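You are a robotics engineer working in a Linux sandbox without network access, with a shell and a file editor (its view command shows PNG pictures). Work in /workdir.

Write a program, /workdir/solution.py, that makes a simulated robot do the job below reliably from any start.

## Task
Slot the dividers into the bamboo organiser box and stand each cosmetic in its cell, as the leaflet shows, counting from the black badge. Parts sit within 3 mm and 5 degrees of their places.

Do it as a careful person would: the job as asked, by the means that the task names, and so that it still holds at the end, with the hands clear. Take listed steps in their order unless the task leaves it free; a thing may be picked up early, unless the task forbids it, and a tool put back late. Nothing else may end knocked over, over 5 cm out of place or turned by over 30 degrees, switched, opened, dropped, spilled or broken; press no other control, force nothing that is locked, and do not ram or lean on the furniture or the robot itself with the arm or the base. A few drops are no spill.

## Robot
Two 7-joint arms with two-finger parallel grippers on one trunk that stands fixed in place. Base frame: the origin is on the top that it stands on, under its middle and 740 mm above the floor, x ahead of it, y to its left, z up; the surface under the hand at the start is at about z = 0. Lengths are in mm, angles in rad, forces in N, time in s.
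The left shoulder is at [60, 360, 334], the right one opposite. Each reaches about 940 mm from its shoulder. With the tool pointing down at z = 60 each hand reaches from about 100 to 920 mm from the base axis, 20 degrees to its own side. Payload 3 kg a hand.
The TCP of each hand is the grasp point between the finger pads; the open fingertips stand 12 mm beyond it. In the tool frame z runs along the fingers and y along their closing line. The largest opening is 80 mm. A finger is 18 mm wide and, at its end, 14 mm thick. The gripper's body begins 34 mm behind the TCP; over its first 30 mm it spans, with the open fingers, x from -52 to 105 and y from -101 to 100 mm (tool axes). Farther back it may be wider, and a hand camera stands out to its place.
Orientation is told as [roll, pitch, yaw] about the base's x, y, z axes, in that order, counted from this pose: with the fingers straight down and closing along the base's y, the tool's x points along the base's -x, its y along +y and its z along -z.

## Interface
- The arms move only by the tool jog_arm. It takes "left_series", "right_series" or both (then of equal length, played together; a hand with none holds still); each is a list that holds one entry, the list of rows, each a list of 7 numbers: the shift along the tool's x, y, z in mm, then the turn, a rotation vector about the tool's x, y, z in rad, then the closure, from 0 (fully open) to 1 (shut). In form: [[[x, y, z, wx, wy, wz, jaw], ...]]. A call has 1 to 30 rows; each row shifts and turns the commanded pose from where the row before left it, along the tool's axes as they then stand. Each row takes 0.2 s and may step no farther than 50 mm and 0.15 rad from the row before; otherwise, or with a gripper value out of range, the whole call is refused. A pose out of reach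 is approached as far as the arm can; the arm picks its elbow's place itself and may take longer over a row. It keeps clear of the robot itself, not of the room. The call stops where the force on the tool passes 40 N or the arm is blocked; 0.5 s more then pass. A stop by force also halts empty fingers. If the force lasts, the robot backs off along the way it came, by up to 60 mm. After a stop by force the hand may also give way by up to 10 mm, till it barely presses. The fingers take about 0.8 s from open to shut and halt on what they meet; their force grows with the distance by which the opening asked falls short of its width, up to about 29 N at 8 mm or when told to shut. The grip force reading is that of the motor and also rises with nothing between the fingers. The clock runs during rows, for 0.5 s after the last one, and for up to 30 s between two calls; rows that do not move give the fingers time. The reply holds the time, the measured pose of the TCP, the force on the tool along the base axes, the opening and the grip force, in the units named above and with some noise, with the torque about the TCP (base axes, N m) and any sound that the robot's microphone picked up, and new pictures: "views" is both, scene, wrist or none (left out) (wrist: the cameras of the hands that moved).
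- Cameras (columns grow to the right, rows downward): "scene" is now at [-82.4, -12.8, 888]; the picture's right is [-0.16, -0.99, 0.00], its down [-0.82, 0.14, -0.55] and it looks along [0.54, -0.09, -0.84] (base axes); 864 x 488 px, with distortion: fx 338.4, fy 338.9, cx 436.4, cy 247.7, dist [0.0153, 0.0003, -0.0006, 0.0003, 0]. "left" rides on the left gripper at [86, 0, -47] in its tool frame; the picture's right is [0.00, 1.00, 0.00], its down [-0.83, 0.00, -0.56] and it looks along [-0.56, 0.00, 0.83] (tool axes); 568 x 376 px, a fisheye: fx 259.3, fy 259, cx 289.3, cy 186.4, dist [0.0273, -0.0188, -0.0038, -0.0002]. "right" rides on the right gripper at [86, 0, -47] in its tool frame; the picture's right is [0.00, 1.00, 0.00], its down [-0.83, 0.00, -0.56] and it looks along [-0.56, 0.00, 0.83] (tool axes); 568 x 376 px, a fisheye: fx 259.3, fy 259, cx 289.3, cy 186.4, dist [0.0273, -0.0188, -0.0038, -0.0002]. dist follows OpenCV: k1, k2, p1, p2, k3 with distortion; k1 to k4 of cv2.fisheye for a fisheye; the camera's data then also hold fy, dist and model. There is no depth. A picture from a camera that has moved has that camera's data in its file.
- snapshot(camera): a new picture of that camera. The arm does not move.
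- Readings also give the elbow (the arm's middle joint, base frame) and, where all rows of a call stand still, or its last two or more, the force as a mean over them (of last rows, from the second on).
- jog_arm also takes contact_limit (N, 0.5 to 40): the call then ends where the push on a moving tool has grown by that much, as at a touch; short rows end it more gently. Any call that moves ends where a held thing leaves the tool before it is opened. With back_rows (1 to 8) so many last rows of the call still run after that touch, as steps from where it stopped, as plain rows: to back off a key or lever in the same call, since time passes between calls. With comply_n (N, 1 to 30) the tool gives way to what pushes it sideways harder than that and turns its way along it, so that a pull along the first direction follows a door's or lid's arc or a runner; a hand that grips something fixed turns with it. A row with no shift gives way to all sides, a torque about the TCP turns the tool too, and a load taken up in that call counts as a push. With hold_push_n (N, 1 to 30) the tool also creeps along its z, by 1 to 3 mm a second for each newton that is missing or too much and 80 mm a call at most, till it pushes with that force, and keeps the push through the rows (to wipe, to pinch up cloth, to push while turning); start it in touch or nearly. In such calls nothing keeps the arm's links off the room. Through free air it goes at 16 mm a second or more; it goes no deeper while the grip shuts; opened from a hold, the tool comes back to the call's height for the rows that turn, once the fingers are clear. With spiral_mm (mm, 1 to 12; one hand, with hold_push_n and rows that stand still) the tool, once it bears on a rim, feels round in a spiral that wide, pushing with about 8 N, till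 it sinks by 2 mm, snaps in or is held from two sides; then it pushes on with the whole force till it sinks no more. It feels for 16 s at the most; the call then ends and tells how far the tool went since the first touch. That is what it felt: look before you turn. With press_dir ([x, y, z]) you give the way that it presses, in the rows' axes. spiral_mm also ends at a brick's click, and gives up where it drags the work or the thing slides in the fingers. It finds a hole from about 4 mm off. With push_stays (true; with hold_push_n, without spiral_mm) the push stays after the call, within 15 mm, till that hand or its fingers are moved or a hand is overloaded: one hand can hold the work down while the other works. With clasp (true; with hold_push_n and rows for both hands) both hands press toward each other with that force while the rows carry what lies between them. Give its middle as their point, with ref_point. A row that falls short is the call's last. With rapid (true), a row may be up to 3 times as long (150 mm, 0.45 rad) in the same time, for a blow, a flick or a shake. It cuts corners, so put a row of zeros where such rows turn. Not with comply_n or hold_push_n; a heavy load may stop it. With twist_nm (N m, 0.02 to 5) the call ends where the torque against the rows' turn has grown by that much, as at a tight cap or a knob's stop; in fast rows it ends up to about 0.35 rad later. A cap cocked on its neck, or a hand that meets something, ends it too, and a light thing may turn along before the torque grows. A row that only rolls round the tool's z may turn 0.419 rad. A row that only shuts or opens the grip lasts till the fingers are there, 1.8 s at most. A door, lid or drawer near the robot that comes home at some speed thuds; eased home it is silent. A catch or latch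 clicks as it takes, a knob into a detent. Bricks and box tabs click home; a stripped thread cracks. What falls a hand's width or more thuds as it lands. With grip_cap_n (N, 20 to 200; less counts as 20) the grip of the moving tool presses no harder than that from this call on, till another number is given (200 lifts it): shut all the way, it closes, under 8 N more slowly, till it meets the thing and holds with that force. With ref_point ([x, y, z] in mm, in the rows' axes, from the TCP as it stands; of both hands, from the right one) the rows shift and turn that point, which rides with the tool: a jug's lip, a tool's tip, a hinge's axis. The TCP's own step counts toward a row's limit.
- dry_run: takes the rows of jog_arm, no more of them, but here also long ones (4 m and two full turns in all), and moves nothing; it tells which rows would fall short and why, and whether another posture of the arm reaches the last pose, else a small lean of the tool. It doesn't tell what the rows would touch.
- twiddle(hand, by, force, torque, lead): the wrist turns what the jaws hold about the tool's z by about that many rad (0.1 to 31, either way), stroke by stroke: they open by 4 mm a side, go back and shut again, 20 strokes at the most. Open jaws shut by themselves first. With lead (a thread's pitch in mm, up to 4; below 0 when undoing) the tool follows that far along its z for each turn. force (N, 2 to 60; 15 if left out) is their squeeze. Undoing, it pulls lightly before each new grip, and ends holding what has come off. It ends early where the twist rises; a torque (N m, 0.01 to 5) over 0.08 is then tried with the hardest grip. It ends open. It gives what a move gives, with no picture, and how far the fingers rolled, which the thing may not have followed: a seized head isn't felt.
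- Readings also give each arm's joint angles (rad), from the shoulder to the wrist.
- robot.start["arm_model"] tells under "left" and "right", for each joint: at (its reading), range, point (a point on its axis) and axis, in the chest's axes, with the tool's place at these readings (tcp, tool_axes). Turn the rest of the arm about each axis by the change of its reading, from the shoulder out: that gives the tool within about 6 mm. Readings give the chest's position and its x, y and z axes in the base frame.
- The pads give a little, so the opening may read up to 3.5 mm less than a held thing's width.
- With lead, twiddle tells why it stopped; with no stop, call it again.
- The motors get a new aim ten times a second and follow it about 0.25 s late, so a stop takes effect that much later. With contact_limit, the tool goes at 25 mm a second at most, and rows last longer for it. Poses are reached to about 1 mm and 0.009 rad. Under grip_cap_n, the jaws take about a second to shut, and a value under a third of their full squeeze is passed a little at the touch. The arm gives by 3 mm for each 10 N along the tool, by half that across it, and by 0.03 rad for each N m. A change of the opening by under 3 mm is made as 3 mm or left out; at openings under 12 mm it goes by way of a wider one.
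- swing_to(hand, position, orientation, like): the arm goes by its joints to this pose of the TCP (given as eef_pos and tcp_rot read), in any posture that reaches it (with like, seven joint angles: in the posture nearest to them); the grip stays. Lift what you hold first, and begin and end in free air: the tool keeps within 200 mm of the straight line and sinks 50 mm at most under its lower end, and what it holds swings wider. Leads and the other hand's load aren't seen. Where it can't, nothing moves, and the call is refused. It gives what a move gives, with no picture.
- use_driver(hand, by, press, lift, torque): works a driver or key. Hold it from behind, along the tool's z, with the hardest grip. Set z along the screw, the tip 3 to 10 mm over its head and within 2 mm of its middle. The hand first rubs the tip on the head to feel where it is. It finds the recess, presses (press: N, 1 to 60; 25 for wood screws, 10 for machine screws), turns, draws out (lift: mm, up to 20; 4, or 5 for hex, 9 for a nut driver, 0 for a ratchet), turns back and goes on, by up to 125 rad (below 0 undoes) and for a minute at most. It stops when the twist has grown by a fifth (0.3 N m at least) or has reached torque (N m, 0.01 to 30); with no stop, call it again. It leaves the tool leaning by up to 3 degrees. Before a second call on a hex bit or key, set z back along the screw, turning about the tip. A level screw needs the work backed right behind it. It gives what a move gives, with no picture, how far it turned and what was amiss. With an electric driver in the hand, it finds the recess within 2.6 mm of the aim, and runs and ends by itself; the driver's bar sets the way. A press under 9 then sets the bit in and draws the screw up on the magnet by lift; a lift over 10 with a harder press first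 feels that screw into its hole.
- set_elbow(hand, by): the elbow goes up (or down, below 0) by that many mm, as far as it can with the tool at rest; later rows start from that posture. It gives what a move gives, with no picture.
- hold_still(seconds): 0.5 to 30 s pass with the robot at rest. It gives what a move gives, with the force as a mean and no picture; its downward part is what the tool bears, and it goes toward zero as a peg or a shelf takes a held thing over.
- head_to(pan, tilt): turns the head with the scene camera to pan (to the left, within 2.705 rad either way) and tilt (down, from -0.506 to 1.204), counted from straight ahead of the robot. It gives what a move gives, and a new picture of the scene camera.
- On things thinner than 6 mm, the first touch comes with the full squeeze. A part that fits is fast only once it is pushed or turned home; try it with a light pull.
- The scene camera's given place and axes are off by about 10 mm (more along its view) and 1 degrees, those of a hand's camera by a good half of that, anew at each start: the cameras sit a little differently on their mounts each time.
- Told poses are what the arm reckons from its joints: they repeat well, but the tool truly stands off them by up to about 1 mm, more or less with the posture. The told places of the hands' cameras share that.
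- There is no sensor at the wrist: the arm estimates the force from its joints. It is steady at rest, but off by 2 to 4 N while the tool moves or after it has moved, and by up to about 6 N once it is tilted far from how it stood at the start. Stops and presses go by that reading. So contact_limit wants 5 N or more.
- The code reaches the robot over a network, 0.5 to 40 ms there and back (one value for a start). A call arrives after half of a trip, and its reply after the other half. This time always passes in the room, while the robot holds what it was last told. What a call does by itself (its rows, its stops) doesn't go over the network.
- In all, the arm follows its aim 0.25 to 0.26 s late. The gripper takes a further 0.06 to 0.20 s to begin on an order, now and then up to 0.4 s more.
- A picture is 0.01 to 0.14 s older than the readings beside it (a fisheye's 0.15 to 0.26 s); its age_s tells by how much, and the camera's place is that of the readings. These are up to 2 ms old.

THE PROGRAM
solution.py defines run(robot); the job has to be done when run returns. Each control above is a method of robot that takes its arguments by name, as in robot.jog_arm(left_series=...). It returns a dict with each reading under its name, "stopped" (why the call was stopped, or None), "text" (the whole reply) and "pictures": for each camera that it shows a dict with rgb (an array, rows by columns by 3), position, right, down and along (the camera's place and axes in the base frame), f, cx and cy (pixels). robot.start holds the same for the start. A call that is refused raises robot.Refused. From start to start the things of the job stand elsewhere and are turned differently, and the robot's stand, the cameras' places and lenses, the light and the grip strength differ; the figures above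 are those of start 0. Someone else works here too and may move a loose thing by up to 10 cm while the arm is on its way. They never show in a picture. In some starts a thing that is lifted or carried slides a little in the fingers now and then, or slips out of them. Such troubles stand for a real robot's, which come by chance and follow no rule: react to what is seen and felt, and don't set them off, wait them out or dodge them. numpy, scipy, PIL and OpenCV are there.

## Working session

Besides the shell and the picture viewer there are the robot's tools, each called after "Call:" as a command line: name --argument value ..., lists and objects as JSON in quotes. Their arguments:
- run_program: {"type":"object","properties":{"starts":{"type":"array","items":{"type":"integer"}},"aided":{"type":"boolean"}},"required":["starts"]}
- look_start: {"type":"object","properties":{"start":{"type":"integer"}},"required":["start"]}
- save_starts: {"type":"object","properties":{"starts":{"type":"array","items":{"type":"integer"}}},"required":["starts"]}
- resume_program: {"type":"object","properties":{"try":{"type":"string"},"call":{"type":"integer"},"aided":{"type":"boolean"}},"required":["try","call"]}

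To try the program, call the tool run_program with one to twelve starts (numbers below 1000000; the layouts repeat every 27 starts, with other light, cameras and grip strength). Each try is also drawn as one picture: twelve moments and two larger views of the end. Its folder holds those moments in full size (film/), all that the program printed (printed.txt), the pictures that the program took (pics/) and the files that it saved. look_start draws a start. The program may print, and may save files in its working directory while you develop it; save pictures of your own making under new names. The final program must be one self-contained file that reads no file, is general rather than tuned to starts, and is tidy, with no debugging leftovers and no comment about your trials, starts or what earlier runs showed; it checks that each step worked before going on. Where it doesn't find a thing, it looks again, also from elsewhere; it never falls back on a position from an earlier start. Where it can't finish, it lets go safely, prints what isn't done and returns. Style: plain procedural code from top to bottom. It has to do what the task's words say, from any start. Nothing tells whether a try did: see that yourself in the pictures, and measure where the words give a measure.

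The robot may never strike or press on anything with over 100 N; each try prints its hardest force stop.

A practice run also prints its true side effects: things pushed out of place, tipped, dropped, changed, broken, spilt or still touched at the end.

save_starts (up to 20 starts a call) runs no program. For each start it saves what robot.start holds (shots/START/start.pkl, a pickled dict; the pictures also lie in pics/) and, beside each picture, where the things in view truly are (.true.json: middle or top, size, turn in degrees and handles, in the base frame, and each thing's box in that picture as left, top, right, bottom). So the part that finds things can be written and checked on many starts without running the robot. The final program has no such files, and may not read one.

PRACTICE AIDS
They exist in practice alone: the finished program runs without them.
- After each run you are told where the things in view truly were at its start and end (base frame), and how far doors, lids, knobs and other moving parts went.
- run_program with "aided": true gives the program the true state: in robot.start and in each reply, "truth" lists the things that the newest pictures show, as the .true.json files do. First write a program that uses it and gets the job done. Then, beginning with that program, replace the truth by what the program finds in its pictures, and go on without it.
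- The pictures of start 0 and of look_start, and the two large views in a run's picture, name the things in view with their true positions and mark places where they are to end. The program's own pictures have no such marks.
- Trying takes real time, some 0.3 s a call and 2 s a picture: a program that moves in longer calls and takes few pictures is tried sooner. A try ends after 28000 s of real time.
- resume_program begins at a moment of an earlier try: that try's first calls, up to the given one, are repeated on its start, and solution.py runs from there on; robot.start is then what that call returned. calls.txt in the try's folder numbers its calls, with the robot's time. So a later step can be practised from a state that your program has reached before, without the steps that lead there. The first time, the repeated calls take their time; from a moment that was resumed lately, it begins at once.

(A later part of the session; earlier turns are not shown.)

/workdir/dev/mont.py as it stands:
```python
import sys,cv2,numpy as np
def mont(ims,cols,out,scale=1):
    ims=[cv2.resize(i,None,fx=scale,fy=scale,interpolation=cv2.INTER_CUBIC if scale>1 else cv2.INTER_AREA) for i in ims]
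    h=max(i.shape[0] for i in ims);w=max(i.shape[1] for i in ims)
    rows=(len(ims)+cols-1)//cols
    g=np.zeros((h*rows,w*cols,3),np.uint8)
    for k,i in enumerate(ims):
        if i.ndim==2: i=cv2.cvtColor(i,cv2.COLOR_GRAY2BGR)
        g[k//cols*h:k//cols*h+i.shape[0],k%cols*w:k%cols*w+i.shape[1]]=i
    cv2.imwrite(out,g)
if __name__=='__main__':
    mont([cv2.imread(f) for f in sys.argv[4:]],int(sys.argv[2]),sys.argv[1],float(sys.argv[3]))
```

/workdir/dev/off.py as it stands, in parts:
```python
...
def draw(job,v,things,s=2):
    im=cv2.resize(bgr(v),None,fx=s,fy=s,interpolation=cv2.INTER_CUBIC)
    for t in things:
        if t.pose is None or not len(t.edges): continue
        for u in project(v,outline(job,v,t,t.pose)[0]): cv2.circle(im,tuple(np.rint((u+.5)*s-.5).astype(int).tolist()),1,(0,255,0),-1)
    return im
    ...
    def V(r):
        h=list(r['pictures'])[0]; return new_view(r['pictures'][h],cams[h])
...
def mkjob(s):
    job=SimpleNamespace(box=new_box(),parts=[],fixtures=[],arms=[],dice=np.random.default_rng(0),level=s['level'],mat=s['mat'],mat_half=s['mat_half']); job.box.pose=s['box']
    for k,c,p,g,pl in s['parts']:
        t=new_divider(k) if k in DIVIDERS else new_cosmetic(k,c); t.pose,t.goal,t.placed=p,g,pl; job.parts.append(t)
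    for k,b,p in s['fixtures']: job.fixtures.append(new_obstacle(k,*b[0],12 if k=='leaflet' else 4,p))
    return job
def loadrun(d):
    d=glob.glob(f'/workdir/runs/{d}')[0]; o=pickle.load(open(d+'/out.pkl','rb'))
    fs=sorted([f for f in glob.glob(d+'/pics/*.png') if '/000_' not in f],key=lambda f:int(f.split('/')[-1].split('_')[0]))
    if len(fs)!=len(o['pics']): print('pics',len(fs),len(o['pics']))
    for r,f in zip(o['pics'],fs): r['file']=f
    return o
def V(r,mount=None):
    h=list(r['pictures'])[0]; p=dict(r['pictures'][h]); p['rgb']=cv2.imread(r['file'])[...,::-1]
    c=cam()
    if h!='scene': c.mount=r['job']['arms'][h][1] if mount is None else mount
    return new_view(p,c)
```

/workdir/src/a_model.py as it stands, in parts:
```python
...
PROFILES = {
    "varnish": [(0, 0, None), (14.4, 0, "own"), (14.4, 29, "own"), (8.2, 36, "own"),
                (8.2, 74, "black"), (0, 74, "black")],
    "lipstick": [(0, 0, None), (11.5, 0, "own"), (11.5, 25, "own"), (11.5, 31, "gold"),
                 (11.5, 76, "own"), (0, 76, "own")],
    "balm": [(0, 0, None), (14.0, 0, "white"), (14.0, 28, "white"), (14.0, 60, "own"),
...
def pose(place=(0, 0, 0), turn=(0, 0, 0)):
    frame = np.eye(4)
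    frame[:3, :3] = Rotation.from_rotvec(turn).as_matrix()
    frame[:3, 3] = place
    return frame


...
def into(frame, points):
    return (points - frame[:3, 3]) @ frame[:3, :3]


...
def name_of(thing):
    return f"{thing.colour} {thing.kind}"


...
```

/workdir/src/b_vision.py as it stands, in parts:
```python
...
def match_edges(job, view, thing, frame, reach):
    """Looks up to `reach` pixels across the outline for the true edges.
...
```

```bash
cd /workdir && cat runs/012_start7/log.txt | cut -c1-190 | grep -v "  dry" | head -150
```

```text
  28 calibrate (left) -> 50.14 1.2s
  57 calibrate (right) -> 50.05 1.2s
  81 read_leaflet () -> ((-60,40),(-20,40),(20,40),(60,40),(-60,0),(-20,0),(60,0),(-60,-40),(20,-40),(60,-40)) 0.8s
 114    locate yellow balm <[350.8 166.2  39.1] y156.6 t0.0> err[0.8 0.2 0.1] true y135.0 t0 -> None m [0.86]
 114    locate blue balm <[347.   63.8  39.1] y-21.2 t0.0> err[ 1.  -0.2  0.1] true y135.0 t0 -> None m [0.88]
 114    locate green balm <[194.7 109.3  39.1] y-70.2 t0.0> err[ 0.7 -0.7  0.1] true y135.0 t0 -> None m [0.82]
 114    locate orange lipstick <[191.4   6.8  46.1] y-22.3 t0.0> err[ 0.4 -0.2  0.1] true y135.0 t0 -> None m [0.92]
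 114    locate red lipstick <[293.8  10.4  46.1] y-108.8 t0.0> err[ 0.8 -0.6  0.1] true y135.0 t0 -> None m [0.97]
 114    locate pink lipstick <[301.  215.5  46.1] y-38.3 t0.0> err[ 0.  -0.5  0.1] true y135.0 t0 -> None m [0.96]
 114    locate yellow varnish <[244.2  59.7  45.1] y-8.1 t0.0> err[ 0.2 -0.3  0.1] true y135.0 t0 -> None m [0.4  0.37 0.28 0.41]
 114    locate purple varnish <[400.1 116.7  45.1] y-11.4 t0.0> err[ 0.1 -0.3  0.1] true y135.0 t0 -> None m [0.95]
 114    locate teal varnish <[240.9 -42.6  45.1] y-75.6 t0.0> err[ 0.9 -0.6  0.1] true y135.0 t0 -> None m [0.94 0.38 0.45 0.56]
 114    locate red varnish <[297.4 113.   45.1] y-69.0 t0.0> err[ 0.4 -0.   0.1] true y135.0 t0 -> None m [0.95]
 114    locate black short divider <[ 512.7 -307.3   26.1] y135.1 t0.0> err[-0.3  0.7  0.1] true y135.0 t0 -> None m [0.77 0.88 0.76]
 114    locate black short divider <[ 590.6 -229.7   26.1] y-44.9 t0.0> err[0.6 0.3 0.1] true y135.0 t0 -> None m [0.88 0.77 0.76]
 114    locate black short divider <[ 551.7 -268.5   26.1] y135.2 t0.0> err[-0.3  0.5  0.1] true y135.0 t0 -> None m [0.88 0.76 0.77]
 114    locate white long divider <[ 633.4 -187.4   26.1] y-44.9 t0.0> err[ 0.4 -0.4  0.1] true y135.0 t0 -> None m [0.52 0.68 0.41 0.53]
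 114    locate white long divider <[ 672.4 -148.5   26.1] y135.0 t0.0> err[ 0.4 -0.5  0.1] true y135.0 t0 -> None m [0.52 0.58 0.5  0.65]
 114 survey () -> None 9.1s
 114 prepare () -> None 13.3s
 120    close_on white long divider <[ 632.7 -186.8   26.1] y-45.2 t0.0> err[-0.3  0.2  0.1] true y135.0 t0 -> None m [0.9 0.9]
 125    check_grip white long divider <[453.2 -42.5  82.1] y-45.0 t0.2> err[0.2 0.5 0.1] true y135.0 t0 -> None m [0.79 0.49 0.56 0.69]
 129    lower white long divider <[452.9 -42.   31.9] y-44.9 t0.1> err[ -0.1   1.  -50.1] true y135.0 t0 -> True m []
 133    confirm white long divider <[452.8 -42.8  32.1] y135.1 t0.0> err[-0.2 -0.8  0.1] true y135.0 t0 -> True m [0.87]
 133 deal_with (white long divider) -> None 0.5s
 139    close_on white long divider <[ 671.7 -148.1   26.1] y134.7 t0.0> err[-0.3 -0.1  0.1] true y135.0 t0 -> None m [0.9 0.9]
 144    check_grip white long divider <[481.2 -14.5  81.6] y134.8 t0.1> err[0.2 0.5 0.6] true y135.0 t0 -> None m [0.87]
 148    lower white long divider <[481.4 -14.1  32. ] y135.0 t0.1> err[28.4 27.9 -0. ] true y135.0 t0 -> True m []
 152    confirm white long divider <[481.4 -14.6  32.1] y135.1 t0.0> err[-0.6  0.4  0.1] true y135.0 t0 -> True m [0.91]
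 152 deal_with (white long divider) -> None 0.4s
 158    close_on black short divider <[ 590.4 -229.4   26.1] y-45.0 t0.0> err[0.4 0.6 0.1] true y135.0 t0 -> None m [0.98 0.98]
 163    check_grip black short divider <[467.5 -28.7  82.6] y-135.1 t3.3> err[0.5 0.3 0.6] true y45.0 t0 -> None m [0.77 0.53 0.5  0.38]
 167    lower black short divider <[468.3 -28.6  33. ] y-135.0 t0.4> err[  1.3   0.4 -49. ] true y45.0 t0 -> True m []
 171    confirm black short divider <[467.  -28.4  32.1] y-135.0 t0.0> err[-1.   0.6  0.1] true y45.0 t0 -> True m [0.76]
 171 deal_with (black short divider) -> None 0.4s
 177    close_on black short divider <[ 551.6 -268.3   26.1] y134.9 t0.0> err[-0.4  0.7  0.1] true y135.0 t0 -> None m [0.96 0.96]
 182    check_grip black short divider <[494.9 -57.2  82.4] y-135.1 t0.5> err[-0.1 -0.2  0.4] true y-135.0 t0 -> None m [0.89]
 186    lower black short divider <[495.5 -56.6  32.7] y-134.8 t0.2> err[ 27.5 -27.6   0.7] true y45.0 t0 -> True m []
 190    confirm black short divider <[496.4 -56.8  32.1] y-134.7 t0.0> err[0.4 0.2 0.1] true y-135.0 t0 -> True m [0.83]
 190 deal_with (black short divider) -> None 0.3s
 196    close_on black short divider <[ 512.8 -307.1   26.1] y134.8 t0.0> err[-0.2  0.9  0.1] true y135.0 t0 -> None m [0.94 0.94]
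 201    check_grip black short divider <[439.   -0.5  83. ] y45.1 t0.9> err[-0.   0.5  1. ] true y45.0 t0 -> None m [0.79 0.51 0.42 0.43]
 205    lower black short divider <[439.7  -0.5  33.5] y45.4 t0.3> err[-28.3  28.5   1.5] true y45.0 t2 -> True m []
 209    confirm black short divider <[438.9  -0.7  32.1] y-134.5 t0.0> err[-1.1  0.3  0.1] true y46.0 t0 -> True m [0.8]
 209 deal_with (black short divider) -> None 0.4s
 216    close_on purple varnish <[400.  116.7  45.1] y-11.4 t0.0> err[-0.  -0.3  0.1] true y135.0 t0 -> None m [0.92 0.92]
 221    check_grip purple varnish <[425.3 -41.7 103.6] y-14.4 t1.3> err[0.3 1.3 2.6] true y132.0 t1 -> None m [0.98]
 226    check_grip purple varnish <[426.8 -43.6  53. ] y-14.4 t0.5> err[0.8 1.4 2. ] true y132.0 t2 -> None m [0.72 0.46 0.42 0.57]
 226    lower purple varnish <[426.8 -43.6  53. ] y-14.4 t0.5> err[0.8 1.4 2. ] true y132.0 t2 -> True m [0.72 0.46 0.42 0.57]
 230    confirm purple varnish <[426.1 -43.8  51.1] y135.6 t0.0> err[1.1 0.2 0.1] true y132.0 t0 -> True m [0.76]
 230 deal_with (purple varnish) -> None 0.5s
 236    close_on red varnish <[297.5 113.3  45.1] y-69.0 t0.0> err[0.5 0.3 0.1] true y135.0 t0 -> None m [0.84 0.86]
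 241    check_grip red varnish <[484.1 -98.4 103. ] y-66.8 t0.7> err[0.1 1.6 1. ] true y137.0 t0 -> None m [0.98]
 244    lower red varnish <[483.8 -98.   52.4] y-66.9 t0.5> err[ -0.2   2.  -49.6] true y137.0 t0 -> True m []
 246 ERR deal_with the left hand did not get to its aim: None
 247 free_hands () -> None 0.0s
 278 survey () -> None 1.2s
 284    close_on teal varnish <[240.3 -42.2  45.1] y-75.6 t0.0> err[ 0.3 -0.2  0.1] true y135.0 t0 -> None m [0.79 0.82]
 289    check_grip teal varnish <[454.5 -72.6 103.8] y-74.8 t0.7> err[ 0.5 -0.6  3.8] true y136.0 t1 -> None m [0.2  0.38 0.23 0.56]
 294    check_grip teal varnish <[454.4 -73.5  56.8] y-74.3 t5.6> err[ 0.4 -3.5  5.8] true y136.0 t1 -> None m [0.81 0.5  0.92]
 294    lower teal varnish <[454.4 -73.5  56.8] y-74.3 t5.6> err[ 0.4 -3.5  5.8] true y136.0 t1 -> False m [0.81 0.5  0.92]
 298    check_grip teal varnish <[453.9 -70.6 104. ] y-74.7 t3.6> err[ 0.9 -3.6  9. ] true y136.0 t6 -> None m [0.78 0.26 0.35 0.47]
 303    check_grip teal varnish <[454.3 -71.7  56.8] y-74.4 t0.2> err[ 0.3 -3.7  5.8] true y136.0 t2 -> None m [0.88]
 303    lower teal varnish <[454.3 -71.7  56.8] y-74.4 t0.2> err[ 0.3 -3.7  5.8] true y136.0 t2 -> False m [0.88]
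 307    check_grip teal varnish <[453.6 -71.1  99.5] y-74.4 t4.1> err[ 0.6 -3.1  3.5] true y136.0 t2 -> None m [0.82 0.88 0.5  0.9 ]
 312    check_grip teal varnish <[453.6 -72.5  55.8] y-74.4 t0.4> err[ 0.6 -3.5  4.8] true y136.0 t2 -> None m [0.5  0.   0.59 0.29]
 312    lower teal varnish <[453.6 -72.5  55.8] y-74.4 t0.4> err[ 0.6 -3.5  4.8] true y136.0 t2 -> False m [0.5  0.   0.59 0.29]
 313 ERR deal_with the teal varnish does not go in
 318    check_grip teal varnish <[ 383.5 -139.5   63.2] y-75.3 t1.8> err[ 0.5 -2.5  3.2] true y135.0 t2 -> None m [0.95]
 323    check_grip teal varnish <[ 383.1 -139.    47.1] y-75.0 t1.2> err[ 0.1 -1.   1.1] true y136.0 t4 -> None m [0.98]
 323    lower teal varnish <[ 383.1 -139.    47.1] y-75.0 t1.2> err[ 0.1 -1.   1.1] true y136.0 t4 -> True m [0.98]
 325 set_down (right,<[ -3.3   0.3 -26.8] y-180.0 t1.2>) -> None 0.2s
 326 free_hands () -> None 0.2s
 357 survey () -> None 1.2s
 363    close_on yellow varnish <[244.5  60.7  45.1] y-8.1 t0.0> err[0.5 0.7 0.1] true y135.0 t0 -> None m [0.92 0.92]
 368    check_grip yellow varnish <[397.9 -16.4  99.9] y-6.9 t1.2> err[ 0.9 -0.4 -1.1] true y136.0 t1 -> None m [0.81 0.39 0.41 0.4 ]
 371    lower yellow varnish <[397.6 -15.6  50.1] y-6.9 t0.2> err[-27.4  28.4  -0.9] true y132.0 t0 -> True m []
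 375    confirm yellow varnish <[398.5 -13.4  51.1] y135.5 t0.0> err[0.5 0.6 0.1] true y136.0 t0 -> False m [0.8]
 393    confirm yellow varnish <[398.  -13.4  51.1] y135.5 t0.0> err[0.  0.6 0.1] true y136.0 t0 -> True m [0.82]
 393 inspect ((yellow varnish)) -> None 0.5s
 393 deal_with (yellow varnish) -> None 1.0s
 400    close_on red varnish <[482.8 -99.9  52.4] y-67.0 t0.5> err[-0.2 -0.9  1.4] true y137.0 t0 -> None m [0.71 0.7 ]
 405    check_grip red varnish <[482.7 -99.2 103.4] y-67.0 t0.5> err[-0.3 -1.2  3.4] true y137.0 t1 -> None m [0.54 0.39 0.26 0.46]
 410    check_grip red varnish <[482.5 -99.5  54.7] y-67.0 t0.9> err[-0.5 -1.5  3.7] true y137.0 t1 -> None m [0.88]
 410    lower red varnish <[482.5 -99.5  54.7] y-67.0 t0.9> err[-0.5 -1.5  3.7] true y137.0 t1 -> False m [0.88]
 414    check_grip red varnish <[482.7 -98.3 100.9] y-66.5 t0.8> err[-0.3 -1.3  2.9] true y137.0 t1 -> None m [0.5  0.42 0.35 0.51]
 419    check_grip red varnish <[482.4 -99.4  55.1] y-67.0 t1.3> err[-0.6 -1.4  4.1] true y137.0 t1 -> None m [0.94]
 419    lower red varnish <[482.4 -99.4  55.1] y-67.0 t1.3> err[-0.6 -1.4  4.1] true y137.0 t1 -> False m [0.94]
 423    check_grip red varnish <[482.3 -98.7 100.6] y-66.9 t1.3> err[-0.7 -1.7  3.6] true y137.0 t1 -> None m [0.55 0.5  0.41 0.55]
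 428    check_grip red varnish <[ 482.3 -100.3   55.4] y-67.0 t1.0> err[-0.7 -2.3  4.4] true y137.0 t1 -> None m [0.68 0.   0.34 0.  ]
 428    lower red varnish <[ 482.3 -100.3   55.4] y-67.0 t1.0> err[-0.7 -2.3  4.4] true y137.0 t1 -> False m [0.68 0.   0.34 0.  ]
 429 ERR deal_with the red varnish does not go in
 434    check_grip red varnish <[ 454.2 -195.6   62.5] y-60.0 t2.3> err[ 0.2 -0.6  1.5] true y144.0 t1 -> None m [0.98]
 437    lower red varnish <[ 453.7 -196.7   46.9] y-60.0 t0.2> err[ -0.3  -1.7 -14.1] true y144.0 t1 -> True m []
 439 set_down (right,<[ -2.2   0.5 -28.1] y-150.0 t0.5>) -> None 0.1s
 440 free_hands () -> None 0.1s
 472 survey () -> None 1.1s
 478    close_on teal varnish <[ 383.7 -140.2   45.1] y-75.0 t0.0> err[-0.3 -0.2  0.1] true y136.0 t0 -> None m [0.88 0.9 ]
 483    check_grip teal varnish <[453.4 -72.3 103.8] y-67.3 t0.6> err[-0.6 -1.3  3.8] true y143.0 t1 -> None m [0.44 0.46 0.41 0.47]
 488    check_grip teal varnish <[454.9 -71.5  54.5] y-66.8 t0.3> err[-0.1 -1.5  3.5] true y144.0 t1 -> None m [1.]
 488    lower teal varnish <[454.9 -71.5  54.5] y-66.8 t0.3> err[-0.1 -1.5  3.5] true y144.0 t1 -> False m [1.]
 492    check_grip teal varnish <[453.1 -72.4 102.8] y-67.3 t1.1> err[-0.9 -2.4  4.8] true y143.0 t1 -> None m [1.]
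 497    check_grip teal varnish <[453.5 -71.2  55.3] y-67.2 t0.2> err[-0.5 -2.2  4.3] true y143.0 t1 -> None m [0.88]
 497    lower teal varnish <[453.5 -71.2  55.3] y-67.2 t0.2> err[-0.5 -2.2  4.3] true y143.0 t1 -> False m [0.88]
 501    check_grip teal varnish <[453.4 -71.6 101.9] y-66.8 t1.6> err[-0.6 -2.6  4.9] true y143.0 t1 -> None m [0.92]
 506    check_grip teal varnish <[454.4 -70.7  55.9] y-66.8 t0.6> err[-0.6 -2.7  4.9] true y143.0 t2 -> None m [0.6  0.   0.31 0.41]
 506    lower teal varnish <[454.4 -70.7  55.9] y-66.8 t0.6> err[-0.6 -2.7  4.9] true y143.0 t2 -> False m [0.6  0.   0.31 0.41]
 507 ERR deal_with the teal varnish does not go in
 512    check_grip teal varnish <[ 383.8 -137.8   62.2] y-60.2 t1.0> err[-0.2 -0.8  2.2] true y150.0 t2 -> None m [0.93]
 517    check_grip teal varnish <[ 383.7 -139.7   46.2] y-59.7 t0.3> err[-0.3 -0.7  0.2] true y151.0 t3 -> None m [0.9]
 517    lower teal varnish <[ 383.7 -139.7   46.2] y-59.7 t0.3> err[-0.3 -0.7  0.2] true y151.0 t3 -> True m [0.9]
 519 set_down (right,<[ -3.    0.7 -26.8] y-150.0 t1.2>) -> None 0.2s
 520 free_hands () -> None 0.2s
 552 survey () -> None 1.1s
 558    close_on teal varnish <[ 383.6 -140.8   45.1] y-59.7 t0.0> err[-0.4  0.2  0.1] true y150.0 t0 -> None m [0.9 0.9]
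 563    check_grip teal varnish <[453.9 -71.9 103.6] y-52.0 t0.4> err[-0.1  0.1  2.6] true y158.0 t0 -> None m [0.71 0.26 0.24 0.48]
 568    check_grip teal varnish <[454.8 -71.6  53.8] y-52.0 t0.3> err[-0.2 -0.6  2.8] true y159.0 t0 -> None m [0.87]
 568    lower teal varnish <[454.8 -71.6  53.8] y-52.0 t0.3> err[-0.2 -0.6  2.8] true y159.0 t0 -> True m [0.87]
 572    confirm teal varnish <[455.1 -70.8  51.1] y135.5 t0.0> err[0.1 0.2 0.1] true y159.0 t0 -> True m [0.7]
 572 deal_with (teal varnish) -> None 0.5s
 578    close_on red varnish <[ 453.7 -196.5   45.1] y-60.0 t0.0> err[-0.3  0.5  0.1] true y144.0 t0 -> None m [0.95 0.95]
 583    check_grip red varnish <[481.7 -99.3 101.9] y-37.1 t0.4> err[-0.3 -0.3  1.9] true y167.0 t1 -> None m [0.38 0.46 0.18 0.53]
 586    lower red varnish <[ 483.  -100.1   52.7] y-37.3 t0.3> err[ 28.  -29.1   1.7] true y159.0 t0 -> True m []
 590    confirm red varnish <[483.3 -99.9  51.1] y135.5 t0.0> err[0.3 1.1 0.1] true y167.0 t0 -> True m [0.55]
 590 deal_with (red varnish) -> None 0.5s
 597    close_on red lipstick <[293.8  10.5  46.1] y-108.8 t0.0> err[ 0.8 -0.5  0.1] true y135.0 t0 -> None m [0.99 0.99]
 602    check_grip red lipstick <[481.9 -40.9 103.6] y-112.0 t0.4> err[-0.1  1.1  1.6] true y132.0 t0 -> None m [0.46 0.49 0.   0.49]
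 605    lower red lipstick <[482.6 -42.9  54. ] y-112.0 t0.2> err[  0.6  -0.9 -48. ] true y132.0 t0 -> True m []
 609    confirm red lipstick <[482.8 -44.7  52.1] y135.6 t0.0> err[ 0.8 -0.7  0.1] true y132.0 t0 -> True m [0.62]
 609 deal_with (red lipstick) -> None 0.5s
 615    close_on orange lipstick <[191.4   7.4  46.1] y-22.3 t0.0> err[0.4 0.4 0.1] true y135.0 t0 -> None m [0.96 0.93]
 620    check_grip orange lipstick <[426.   14.2 106.1] y-21.9 t2.0> err[1.  2.2 4.1] true y135.0 t0 -> None m [0.87]
 625    check_grip orange lipstick <[426.4  14.2  56.9] y-22.0 t0.6> err[1.4 3.2 4.9] true y135.0 t2 -> None m [0.91]
 625    lower orange lipstick <[426.4  14.2  56.9] y-22.0 t0.6> err[1.4 3.2 4.9] true y135.0 t2 -> False m [0.91]
 629    check_grip orange lipstick <[426.8  13.8 104.7] y-22.0 t1.4> err[1.8 3.8 6.7] true y135.0 t2 -> None m [0.95]
 634    check_grip orange lipstick <[425.6  12.9  59.5] y-21.9 t0.4> err[2.6 3.9 7.5] true y135.0 t1 -> None m [0.92]
 634    lower orange lipstick <[425.6  12.9  59.5] y-21.9 t0.4> err[2.6 3.9 7.5] true y135.0 t1 -> False m [0.92]
 638    check_grip orange lipstick <[426.   13.1 101.5] y-22.3 t0.8> err[2.  4.1 6.5] true y135.0 t1 -> None m [0.92]
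 643    check_grip orange lipstick <[425.9  12.9  58.9] y-22.2 t0.1> err[1.9 3.9 6.9] true y135.0 t0 -> None m [0.92]
 643    lower orange lipstick <[425.9  12.9  58.9] y-22.2 t0.1> err[1.9 3.9 6.9] true y135.0 t0 -> False m [0.92]
 644 ERR deal_with the orange lipstick does not go in
 649    check_grip orange lipstick <[305.9 -52.   63.5] y-15.2 t0.4> err[0.9 2.  3.5] true y142.0 t0 -> None m [0.82 0.95]
 654    check_grip orange lipstick <[306.  -50.6  50.6] y-14.7 t2.2> err[1.  1.4 4.6] true y143.0 t0 -> None m [0.95]
 654    lower orange lipstick <[306.  -50.6  50.6] y-14.7 t2.2> err[1.  1.4 4.6] true y143.0 t0 -> False m [0.95]
 656 set_down (left,<[ -4.2   0.4 -25.4] y90.0 t0.6>) -> None 0.2s
 657 free_hands () -> None 0.2s
 688 survey () -> None 1.0s
 696    close_on pink lipstick <[301.7 216.4  46.1] y-38.3 t0.0> err[0.7 0.4 0.1] true y135.0 t0 -> None m [0.79 0.81]
 701    check_grip pink lipstick <[510.3 -71.1 101.8] y-37.1 t1.3> err[ 0.3  0.9 -0.2] true y136.0 t2 -> None m [0.48 0.5  0.53 0.58]
 704    lower pink lipstick <[510.9 -71.4  52. ] y-37.0 t0.2> err[ 28.9 -27.4   0. ] true y132.0 t0 -> True m []
```

```bash
cd /workdir && awk '$1>=236 && $1<=250' runs/012_start7/moves.txt | cut -c1-220; grep -n "ERR" runs/012_start7/log.txt | cut -c1-150
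```

```text
236 368.2 deal_with/pick_up/close_on left 1 [297.7, 112.8, 76.1] [0.0, 0.003, -1.464] [-2.9, -1.1, 0.2] 16.3 
237 369.9 attempt/deal_with/pick_up left 6 [297.3, 113.7, 131.2] [0.0, 0.003, -1.462] [-1.2, -1.0, 0.3] 16.3 
239 373.8 line_up/hover_over/travel left 14 [484.0, -99.4, 132.6] [0.004, -0.002, -1.428] [-1.7, -1.3, 0.5] 16.3 
242 376.0 attempt/deal_with/put_in left 2 [483.9, -99.4, 132.6] [0.004, -0.002, -1.428] [-1.7, -1.2, 0.5] 16.3 
243 379.5 deal_with/put_in/lower left 15 [483.7, -99.2, 85.7] [0.004, -0.002, -1.428] [-1.8, -0.8, -0.8] 16.3 
244 381.4 deal_with/put_in/lower left 7 [483.6, -99.1, 82.0] [0.003, 0.002, -1.43] [-2.2, -1.2, 5.3] 16.1 
245 382.8 deal_with/put_in/let_go left 1 [483.8, -99.0, 82.0] [0.003, 0.003, -1.43] [-1.7, -0.2, 0.0] 27.4 
246 383.7 deal_with/put_in/let_go left 9 [483.6, -99.2, 90.7] [0.003, 0.002, -1.43] [-1.2, -0.4, 0.2] 27.4 
247 385.8 recover/attempt/free_hands left 8 [482.4, -99.5, 170.5] [0.003, 0.002, -1.43] [-1.8, -0.7, 0.4] 27.4 
249 388.9 overview/look/travel left 13 [414.2, 37.0, 247.6] [-0.002, -0.103, -2.379] [-0.6, -0.6, 1.0] 60.3 
55: 246 ERR deal_with the left hand did not get to its aim: None
68: 313 ERR deal_with the teal varnish does not go in
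92: 429 ERR deal_with the red varnish does not go in
108: 507 ERR deal_with the teal varnish does not go in
141: 644 ERR deal_with the orange lipstick does not go in
163: 744 ERR deal_with the orange lipstick does not go in
180: 826 ERR deal_with the orange lipstick does not go in
197: 906 ERR deal_with the orange lipstick does not go in
214: 988 ERR deal_with the orange lipstick does not go in
237:1091 ERR deal_with the blue balm does not go in
257:1193 ERR deal_with the yellow balm does not sit in its place
260:1231 ERR deal_with the hand met something on its way to the green balm
273:1303 ERR deal_with the yellow balm does not go in
290:1386 ERR deal_with the blue balm does not go in
297:1437 ERR deal_with the hand met something on its way to the green balm
310:1509 ERR deal_with the blue balm does not go in
326:1588 ERR deal_with the yellow balm does not go in
333:1641 ERR deal_with the hand met something on its way to the green balm
346:1711 ERR deal_with the blue balm does not go in
387:1849 ERR deal_with the blue balm does not go in
404:1932 ERR deal_with the blue balm does not go in
421:2013 ERR deal_with the blue balm does not go in
438:2094 ERR deal_with the blue balm does not go in
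455:2177 ERR deal_with the blue balm does not go in
471:2258 ERR deal_with the blue balm does not go in
498:2354 ERR deal_with the orange lipstick does not go in
515:2431 ERR deal_with the orange lipstick does not go in
548:2550 ERR deal_with the orange lipstick does not go in
```

```bash
cd /workdir && ls runs/012_start7; grep -E "^ *(244|245|246|247)\b" runs/012_start7/calls.txt | cut -c1-300; awk '$1>=1222 && $1<=1233' runs/012_start7/moves.txt | cut -c1-220; sed -n 250,262p runs/012_start7/log.txt | cut -c1-200
```

```text
calls.txt
film
film.png
log.txt
moves.txt
out.pkl
pics
printed.txt
solution.py
244 381.4 s jog_arm
245 382.8 s jog_arm
246 383.7 s jog_arm
247 385.8 s jog_arm
1222 1810.5 overview/look/travel right 4 [522.6, -70.2, 247.2] [0.003, -0.103, -2.386] [-2.5, 1.5, 0.2] 59.8 
1225 1818.7 choose_grip/park/travel right 30 [408.6, -442.5, 350.7] [-0.007, 0.008, 0.267] [-3.9, -1.1, -0.6] 59.8 
1226 1820.0 choose_grip/park/travel right 4 [400.6, -469.6, 350.3] [0.002, 0.0, 0.004] [-2.7, 0.2, 0.9] 59.8 
1228 1825.0 pick_up/close_on/travel left 21 [194.3, 109.5, 145.1] [-0.002, 0.002, -1.749] [-1.9, -0.3, 0.7] 49.9 
1231 1830.0 deal_with/pick_up/close_on left 18 [195.0, 109.9, 75.8] [-0.002, 0.002, -1.749] [-0.1, -1.4, -1.1] 49.9 
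1232 1832.1 recover/attempt/free_hands left 8 [194.7, 109.7, 155.2] [-0.002, 0.002, -1.749] [-2.2, -0.4, 0.3] 49.9 
1233 1833.0 recover/attempt/free_hands left 2 [194.6, 109.6, 168.0] [0.0, 0.002, -1.749] [-1.7, -0.4, -0.3] 49.9 
1162    lower yellow balm <[454.9  41.9  49.8] y143.0 t0.3> err[0.9 2.9 4.8] true y121.0 t1 -> False m [0. 0. 0. 0.]
1166    check_grip yellow balm <[454.4  42.9  95.3] y143.0 t0.9> err[0.4 2.9 4.3] true y121.0 t1 -> None m [1.]
1171    check_grip yellow balm <[454.8  41.8  38.1] y143.0 t0.5> err[ 0.8  3.8 -6.9] true y121.0 t1 -> None m [0. 0. 0. 1.]
1171    lower yellow balm <[454.8  41.8  38.1] y143.0 t0.5> err[ 0.8  3.8 -6.9] true y121.0 t1 -> True m [0. 0. 0. 1.]
1175    confirm yellow balm <[454.3  39.   45.1] y135.5 t0.0> err[0.3 1.  0.1] true y121.0 t0 -> False m [0.68]
1193    confirm yellow balm <[455.2  38.8  45.1] y135.4 t0.0> err[1.2 0.8 0.1] true y121.0 t0 -> False m [0.87]
1193 inspect ((yellow balm)) -> None 0.5s
1193 ERR deal_with the yellow balm does not sit in its place
1193 free_hands () -> None 0.0s
1224 survey () -> None 0.8s
1231 ERR deal_with the hand met something on its way to the green balm
1233 free_hands () -> None 0.0s
1266 survey () -> None 0.9s
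```

```bash
cd /workdir && cat > solution.py <<'EOF'
def run(robot):
    rows=[[0,0,-25/3,0,0,0,1-27.3/80]]*3+[[0,0,-10,0,0,0,1-27.3/80]]*5+[[0,0,0,0,0,0,1-27.3/80]]
    print(robot.start['text'])
    print(robot.dry_run(left_series=[rows])['text'])
    r=robot.jog_arm(left_series=[rows])
    print(r['text'])
EOF
head -3 runs/012_start7/calls.txt; sed -n 240,250p runs/012_start7/calls.txt
```

```text
1 3.0 s jog_arm
2 6.1 s jog_arm
3 6.1 s snapshot
240 375.0 s hold_still
241 375.0 s snapshot
242 376.0 s jog_arm
243 379.5 s jog_arm
244 381.4 s jog_arm
245 382.8 s jog_arm
246 383.7 s jog_arm
247 385.8 s jog_arm
248 385.8 s dry_run
249 388.9 s jog_arm
250 390.2 s hold_still
```

Call:
resume_program --try "012_start7" --call 245

```text
start 7: the program ran to its end; ended at 384 s after 2 calls; force stops 0; side effects: none; picture: runs/013_start7/film.png
truly, at the start (base frame, mm): bamboo organiser box middle [467.0, -28.0, 29.0], turned 135.0 degrees; long divider middle [672.0, -148.0, 26.0], turned 135.0 degrees; long divider middle [633.0, -187.0, 26.0], turned 135.0 degrees; short divider middle [590.0, -230.0, 26.0], turned 135.0 degrees; short divider middle [552.0, -269.0, 26.0], turned 135.0 degrees; short divider middle [513.0, -308.0, 26.0], turned 135.0 degrees; nail varnish middle [297.0, 113.0, 45.0], turned 135.0 degrees; nail varnish middle [240.0, -42.0, 45.0], turned 135.0 degrees; nail varnish middle [400.0, 117.0, 45.0], turned 135.0 degrees; nail varnish middle [244.0, 60.0, 45.0], turned 135.0 degrees; lipstick tube middle [301.0, 216.0, 46.0], turned 135.0 degrees; lipstick tube middle [293.0, 11.0, 46.0], turned 135.0 degrees; lipstick tube middle [191.0, 7.0, 46.0], turned 135.0 degrees; balm stick middle [194.0, 110.0,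 39.0], turned 135.0 degrees; balm stick middle [346.0, 64.0, 39.0], turned 135.0 degrees; balm stick middle [350.0, 166.0, 39.0], turned 135.0 degrees
truly, at the end (base frame, mm): bamboo organiser box middle [467.0, -29.0, 29.0], turned 135.0 degrees; long divider middle [482.0, -15.0, 32.0], turned 135.0 degrees; long divider middle [454.0, -43.0, 32.0], turned 135.0 degrees; short divider middle [468.0, -29.0, 32.0], turned 45.0 degrees; short divider middle [496.0, -57.0, 32.0], turned -135.0 degrees; short divider middle [440.0, -1.0, 32.0], turned 46.0 degrees; nail varnish middle [483.0, -99.0, 51.0], turned 137.0 degrees; nail varnish middle [240.0, -42.0, 45.0], turned 135.0 degrees; nail varnish middle [425.0, -44.0, 51.0], turned 132.0 degrees; nail varnish middle [244.0, 60.0, 45.0], turned 135.0 degrees; lipstick tube middle [301.0, 216.0, 46.0], turned 135.0 degrees; lipstick tube middle [293.0, 11.0, 46.0], turned 135.0 degrees; lipstick tube middle [191.0, 7.0, 46.0], turned 135.0 degrees; balm stick middle [194.0, 110.0, 39.0], turned 135.0 degrees; balm stick middle [346.0, 64.0, 39.0], turned 135.0 degrees; balm stick middle [350.0, 166.0, 39.0], turned 135.0 degrees
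clock: 382.8
left_eef_pos: [483.9, -99.0, 81.8]
left_tcp_rot: [0.003, 0.003, -1.43]
left_force: [-1.7, -0.2, 0.0]
left_mean force: [-1.63, -0.22, 0.09]
left_wrist_torque: [0.13, -0.32, -0.02]
left_finger_gap: 27.4
left_finger_force: 0.1
left_joint angles: [2.857, -1.721, -1.569, 1.82, -1.721, 1.611, 0.103]
left_elbow: [382.9, 369.1, 286.9]
right_eef_pos: [399.9, -469.5, 349.8]
right_tcp_rot: [0.0, 0.0, -0.002]
right_force: [-1.2, 2.3, 1.0]
right_mean force: [-1.28, 2.47, 1.02]
right_wrist_torque: [-0.35, -0.07, 0.0]
right_finger_gap: 14.5
right_finger_force: 0.0
right_joint angles: [-0.85, -0.693, 0.475, 2.599, 0.318, 1.197, -0.592]
right_elbow: [-7.8, -226.0, 623.9]
left joints allow a turn about the tool's z of: [3.665, -1.92]
chest position: [-0.1, -0.0, 334.1]
chest axes: [[1.0, 0.0, 0.0], [0.0, 1.0, 0.0], [0.0, 0.0, 1.0]]
head pan, tilt: [0.082, 1.061]
left hand would fall short: row 2 (row 2: joint 1, 2 at its end (1 is at the shoulder); short by 4.0 mm and 0.0 rad; another posture of the arm reaches the last pose)
clock: 383.7
left_eef_pos: [483.1, -99.4, 90.7]
left_tcp_rot: [0.004, 0.001, -1.428]
left_force: [-1.1, -0.5, 0.0]
left_wrist_torque: [0.25, -0.17, -0.29]
left_finger_gap: 27.4
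left_finger_force: 0.0
left_joint angles: [2.855, -1.723, -1.552, 1.824, -1.717, 1.63, 0.105]
left_elbow: [383.1, 368.9, 287.9]
left hand out of reach, approached as far as the arm can: row 2 (row 2: joint 1, 2 at its end (1 is at the shoulder); short by 4.0 mm and 0.0 rad)
right_eef_pos: [399.9, -469.5, 349.8]
right_tcp_rot: [0.0, 0.0, -0.002]
right_force: [-1.1, 2.5, 1.0]
right_wrist_torque: [-0.41, -0.11, 0.03]
right_finger_gap: 14.5
right_finger_force: 0.0
right_joint angles: [-0.85, -0.693, 0.475, 2.599, 0.319, 1.197, -0.592]
right_elbow: [-7.8, -226.0, 623.9]
left joints allow a turn about the tool's z of: [3.665, -1.92]
chest position: [-0.1, -0.0, 334.1]
chest axes: [[1.0, 0.0, 0.0], [0.0, 1.0, 0.0], [0.0, 0.0, 1.0]]
head pan, tilt: [0.082, 1.061]
```

```bash
cd /workdir && cat > dev/t3.py <<'EOF'
exec(open('/workdir/dev/off.py').read())
o=loadrun('012_start7')
for t in o['truth'][:16:3]: print({k:v for k,v in t.items() if k!='box'})
ims=[];seen=set()
prev=None
for r in o['pics']:
    if 'line_up' in r['stack'] and prev is not None and 'close_on' in prev['stack']:
        h=list(r['pictures'])[0]; hp,m,g=r['job']['arms'][h]
        job=mkjob(r['job']); part=min([p for p in job.parts if p.pose is not None],key=lambda p:np.linalg.norm(p.pose[:3,3]-(hp@g)[:3,3]))
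        if name_of(part) in seen: continue
        seen.add(name_of(part))
        if name_of(part) in ('teal varnish','orange lipstick','blue balm','black short divider'):
            v=V(r); ims.append(draw(job,v,[part],3)[330:900,560:1180])
    prev=r
cv2.imwrite('dev/m.png',np.vstack([np.hstack(ims[:2]),np.hstack(ims[2:])]))
EOF
python3 dev/t3.py
```

```text
{'name': 'bamboo organiser box', 'centre': [467.0, -28.0, 29.0], 'size': [168.0, 128.0, 42.0], 'yaw': 135.0, 'tilt': 0, 'foot_top_z': [8.0, 50.0]}
{'name': 'short divider', 'centre': [590.0, -230.0, 26.0], 'size': [115.0, 4.0, 36.0], 'yaw': 135.0, 'tilt': 0, 'foot_top_z': [8.0, 44.0]}
{'name': 'nail varnish', 'centre': [297.0, 113.0, 45.0], 'size': [30.0, 30.0, 74.0], 'yaw': 135.0, 'tilt': 0, 'foot_top_z': [8.0, 82.0]}
{'name': 'nail varnish', 'centre': [244.0, 60.0, 45.0], 'size': [30.0, 30.0, 74.0], 'yaw': 135.0, 'tilt': 0, 'foot_top_z': [8.0, 82.0]}
{'name': 'lipstick tube', 'centre': [191.0, 7.0, 46.0], 'size': [24.0, 24.0, 76.0], 'yaw': 135.0, 'tilt': 0, 'foot_top_z': [8.0, 84.0]}
{'name': 'balm stick', 'centre': [350.0, 166.0, 39.0], 'size': [29.0, 29.0, 62.0], 'yaw': 135.0, 'tilt': 0, 'foot_top_z': [8.0, 70.0]}
```

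View /workdir/dev/m.png

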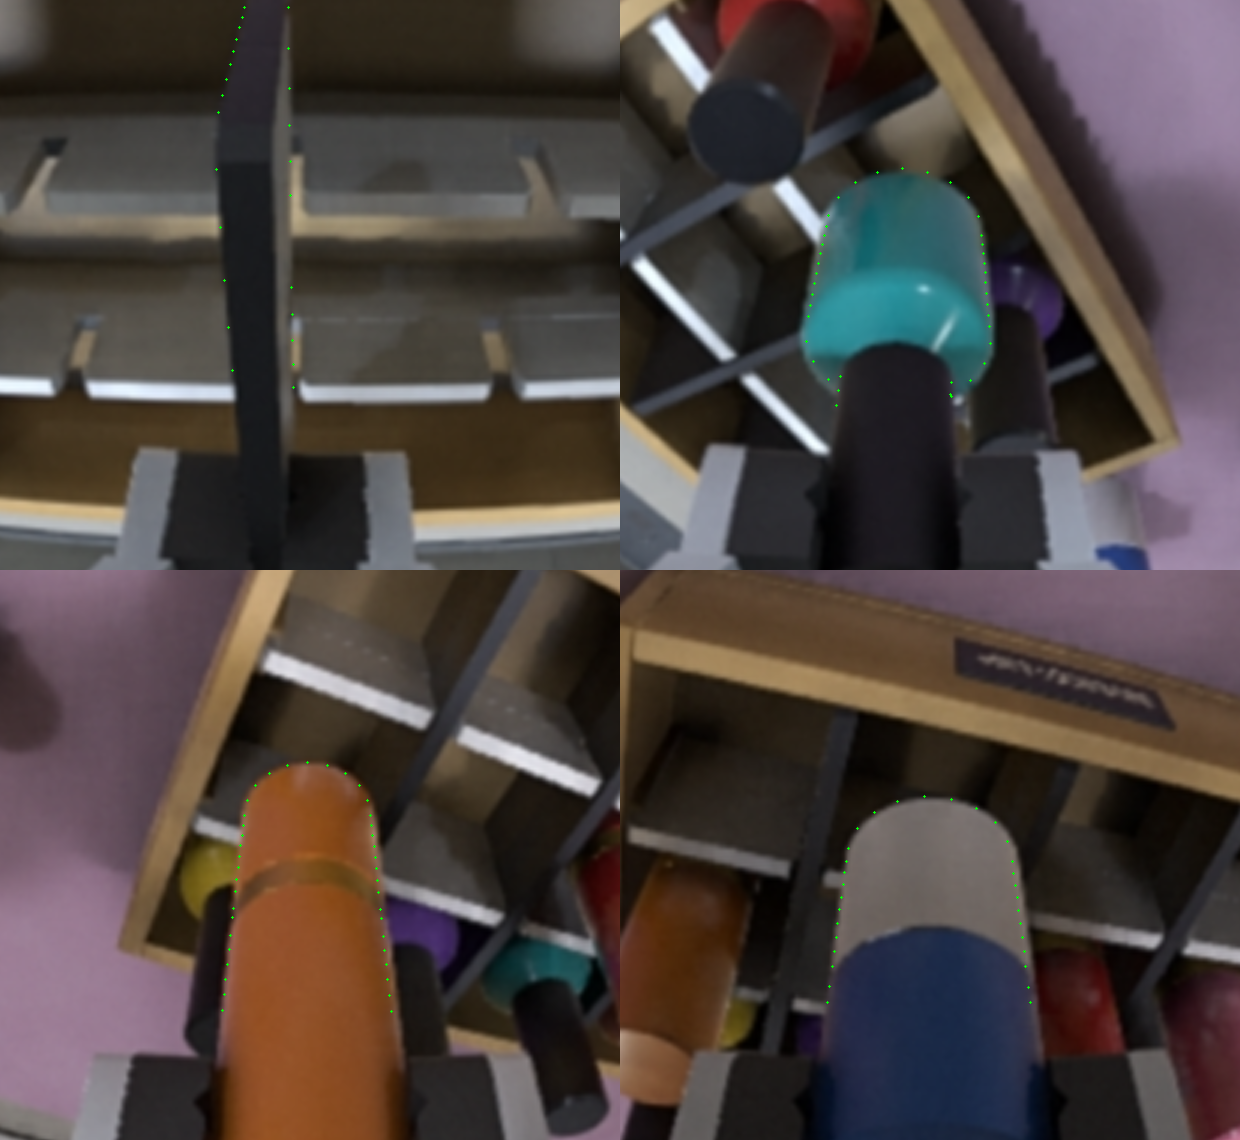

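```bash
cd /workdir && cat > dev/t3.py <<'EOF'
exec(open('/workdir/dev/off.py').read())
o=loadrun('012_start7')
prev=None; res={}
for r in o['pics']:
    if 'line_up' in r['stack'] and prev is not None and 'close_on' in prev['stack']:
        h=list(r['pictures'])[0]; hp,m,g=r['job']['arms'][h]
        job=mkjob(r['job']); part=min([p for p in job.parts if p.pose is not None],key=lambda p:np.linalg.norm(p.pose[:3,3]-(hp@g)[:3,3]))
        v=V(r)
        pts,ac,off,n=match_edges(job,v,part,part.pose,2)
        mm=off/np.linalg.norm(ac,axis=1); z=into(part.pose,pts)[:,2]+part.height/2
        if part.kind in PROFILES: res.setdefault(name_of(part),[]).append([np.mean(mm[(z>1)&(z<27)]),np.mean(mm[z>30]),np.mean(mm[z<1])])
    prev=r
for k,v in res.items(): print(k,len(v),np.nanmean(v,0),np.nanstd(v,0))
EOF
python3 dev/t3.py 2>/dev/null
```

```text
purple varnish 1 [ 0.43  0.12 -0.31] [0. 0. 0.]
red varnish 3 [ 0.27  0.16 -0.28] [0.3  0.21 0.09]
teal varnish 3 [ 0.42 -0.11 -0.26] [0.23 0.02 0.08]
yellow varnish 1 [ 0.07 -0.74 -0.12] [0. 0. 0.]
red lipstick 1 [0.2  0.15 0.05] [0. 0. 0.]
orange lipstick 10 [0.15 0.27 0.11] [0.21 0.12 0.21]
pink lipstick 1 [ 0.11  0.03 -0.04] [0. 0. 0.]
blue balm 10 [ 0.36  0.29 -0.18] [0.22 0.36 0.15]
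yellow balm 4 [-0.02  0.14 -0.28] [0.29 0.27 0.16]
green balm 1 [-0.22 -0.05 -0.09] [0. 0. 0.]
```

```bash
cd /workdir && cat > solution.py <<'EOF'
def run(robot):
    def show(r,h): print([l for l in r['text'].split('\n') if not l.startswith(('left_','right_','chest','head'))], r[h+'_eef_pos'], r[h+'_joint angles'], r[h+'_elbow'], r[h+'_finger_gap'])
    for by in (300,100,-60,-100,300):
        try: show(robot.set_elbow(hand='right',by=by),'right')
        except robot.Refused as e: print('refused',e)
    for by in (300,300):
        try: show(robot.set_elbow(hand='left',by=by),'left')
        except robot.Refused as e: print('refused',e)
    show(robot.jog_arm(left_series=[[[0,0,-25,0,0,0,0.6]]*8]),'left')
    try: show(robot.swing_to(hand='left',position=[483,-99,282],orientation=[0,0,-1.43],like=[-0.8,0.3,0,1.8,0,1.0,0]),'left')
    except robot.Refused as e: print('refused',e)
    print([(j['at'],j['range']) for j in robot.start['arm_model']['left']['joints']] if 'arm_model' in robot.start else list(robot.start))
EOF
```

```text
(no output)
```

Call:
resume_program --try "012_start7" --call 245

```text
start 7: the program crashed; ended at 399 s after 9 calls; force stops 0; side effects: none; picture: runs/014_start7/film.png
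truly, at the start (base frame, mm): bamboo organiser box middle [467.0, -28.0, 29.0], turned 135.0 degrees; long divider middle [672.0, -148.0, 26.0], turned 135.0 degrees; long divider middle [633.0, -187.0, 26.0], turned 135.0 degrees; short divider middle [590.0, -230.0, 26.0], turned 135.0 degrees; short divider middle [552.0, -269.0, 26.0], turned 135.0 degrees; short divider middle [513.0, -308.0, 26.0], turned 135.0 degrees; nail varnish middle [297.0, 113.0, 45.0], turned 135.0 degrees; nail varnish middle [240.0, -42.0, 45.0], turned 135.0 degrees; nail varnish middle [400.0, 117.0, 45.0], turned 135.0 degrees; nail varnish middle [244.0, 60.0, 45.0], turned 135.0 degrees; lipstick tube middle [301.0, 216.0, 46.0], turned 135.0 degrees; lipstick tube middle [293.0, 11.0, 46.0], turned 135.0 degrees; lipstick tube middle [191.0, 7.0, 46.0], turned 135.0 degrees; balm stick middle [194.0, 110.0, 39.0], turned 135.0 degrees; balm stick middle [346.0, 64.0, 39.0], turned 135.0 degrees; balm stick middle [350.0, 166.0, 39.0], turned 135.0 degrees
truly, at the end (base frame, mm): bamboo organiser box middle [467.0, -29.0, 29.0], turned 135.0 degrees; long divider middle [482.0, -15.0, 32.0], turned 135.0 degrees; long divider middle [454.0, -43.0, 32.0], turned 135.0 degrees; short divider middle [468.0, -29.0, 32.0], turned 45.0 degrees; short divider middle [496.0, -57.0, 32.0], turned -135.0 degrees; short divider middle [440.0, -1.0, 32.0], turned 46.0 degrees; nail varnish middle [483.0, -99.0, 51.0], turned 137.0 degrees; nail varnish middle [240.0, -42.0, 45.0], turned 135.0 degrees; nail varnish middle [425.0, -44.0, 51.0], turned 132.0 degrees; nail varnish middle [244.0, 60.0, 45.0], turned 135.0 degrees; lipstick tube middle [301.0, 216.0, 46.0], turned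 135.0 degrees; lipstick tube middle [293.0, 11.0, 46.0], turned 135.0 degrees; lipstick tube middle [191.0, 7.0, 46.0], turned 135.0 degrees; balm stick middle [194.0, 110.0, 39.0], turned 135.0 degrees; balm stick middle [346.0, 64.0, 39.0], turned 135.0 degrees; balm stick middle [350.0, 166.0, 39.0], turned 135.0 degrees
['clock: 384.1', 'right hand out of reach, approached as far as the arm can: row 1'] [399.9, -469.6, 349.8] [-0.396, -0.616, 0.075, 2.609, 0.049, 1.148, -0.353] [-44.1, -310.1, 639.0] 14.5
['clock: 384.9', 'right hand out of reach, approached as far as the arm can: row 1'] [399.9, -469.6, 349.9] [-0.398, -0.616, 0.077, 2.609, 0.049, 1.148, -0.353] [-43.9, -308.9, 639.0] 14.5
['clock: 386.7'] [400.0, -469.4, 349.8] [-1.215, -0.869, 0.759, 2.573, 0.572, 1.325, -0.822] [43.1, -150.0, 583.9] 14.5
['clock: 387.9'] [400.1, -469.4, 349.6] [-1.58, -1.218, 0.941, 2.527, 0.86, 1.609, -1.093] [129.1, -80.9, 489.0] 14.5
['clock: 389.9', 'right hand out of reach, approached as far as the arm can: row 1'] [399.8, -469.7, 349.9] [-0.628, -0.641, 0.283, 2.606, 0.182, 1.164, -0.471] [-28.0, -268.0, 635.2] 14.5
['clock: 390.7', 'left hand out of reach, approached as far as the arm can: row 1'] [483.7, -99.2, 81.8] [2.857, -1.721, -1.569, 1.82, -1.721, 1.611, 0.103] [382.9, 369.1, 286.9] 27.4
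['clock: 391.5', 'left hand out of reach, approached as far as the arm can: row 1'] [483.7, -99.2, 81.8] [2.857, -1.721, -1.569, 1.82, -1.721, 1.611, 0.103] [382.9, 369.1, 286.9] 27.4
['clock: 392.7', 'left hand out of reach, approached as far as the arm can: row 1 (row 1: joint 1, 2 at its end (1 is at the shoulder); short by 11.0 mm and 0.0 rad)', "left joints allow a turn about the tool's z of: [3.665, -1.92]"] [483.1, -98.9, 92.7] [2.855, -1.724, -1.546, 1.826, -1.716, 1.635, 0.105] [382.9, 369.1, 288.1] 32.2
['clock: 398.8'] [482.6, -99.0, 281.7] [0.072, 0.394, 0.846, 1.827, -0.333, 1.073, -0.387] [227.0, 285.9, 605.1] 32.2
Traceback (most recent call last):
  File "solution.py", line 12, in run
    print([(j['at'],j['range']) for j in robot.start['arm_model']['left']['joints']] if 'arm_model' in robot.start else list(robot.start))
                                         ~~~~~~~~~~~~~~~~~~~~~~~~~~~~~~~~^^^^^^^^^^
KeyError: 'joints'
```

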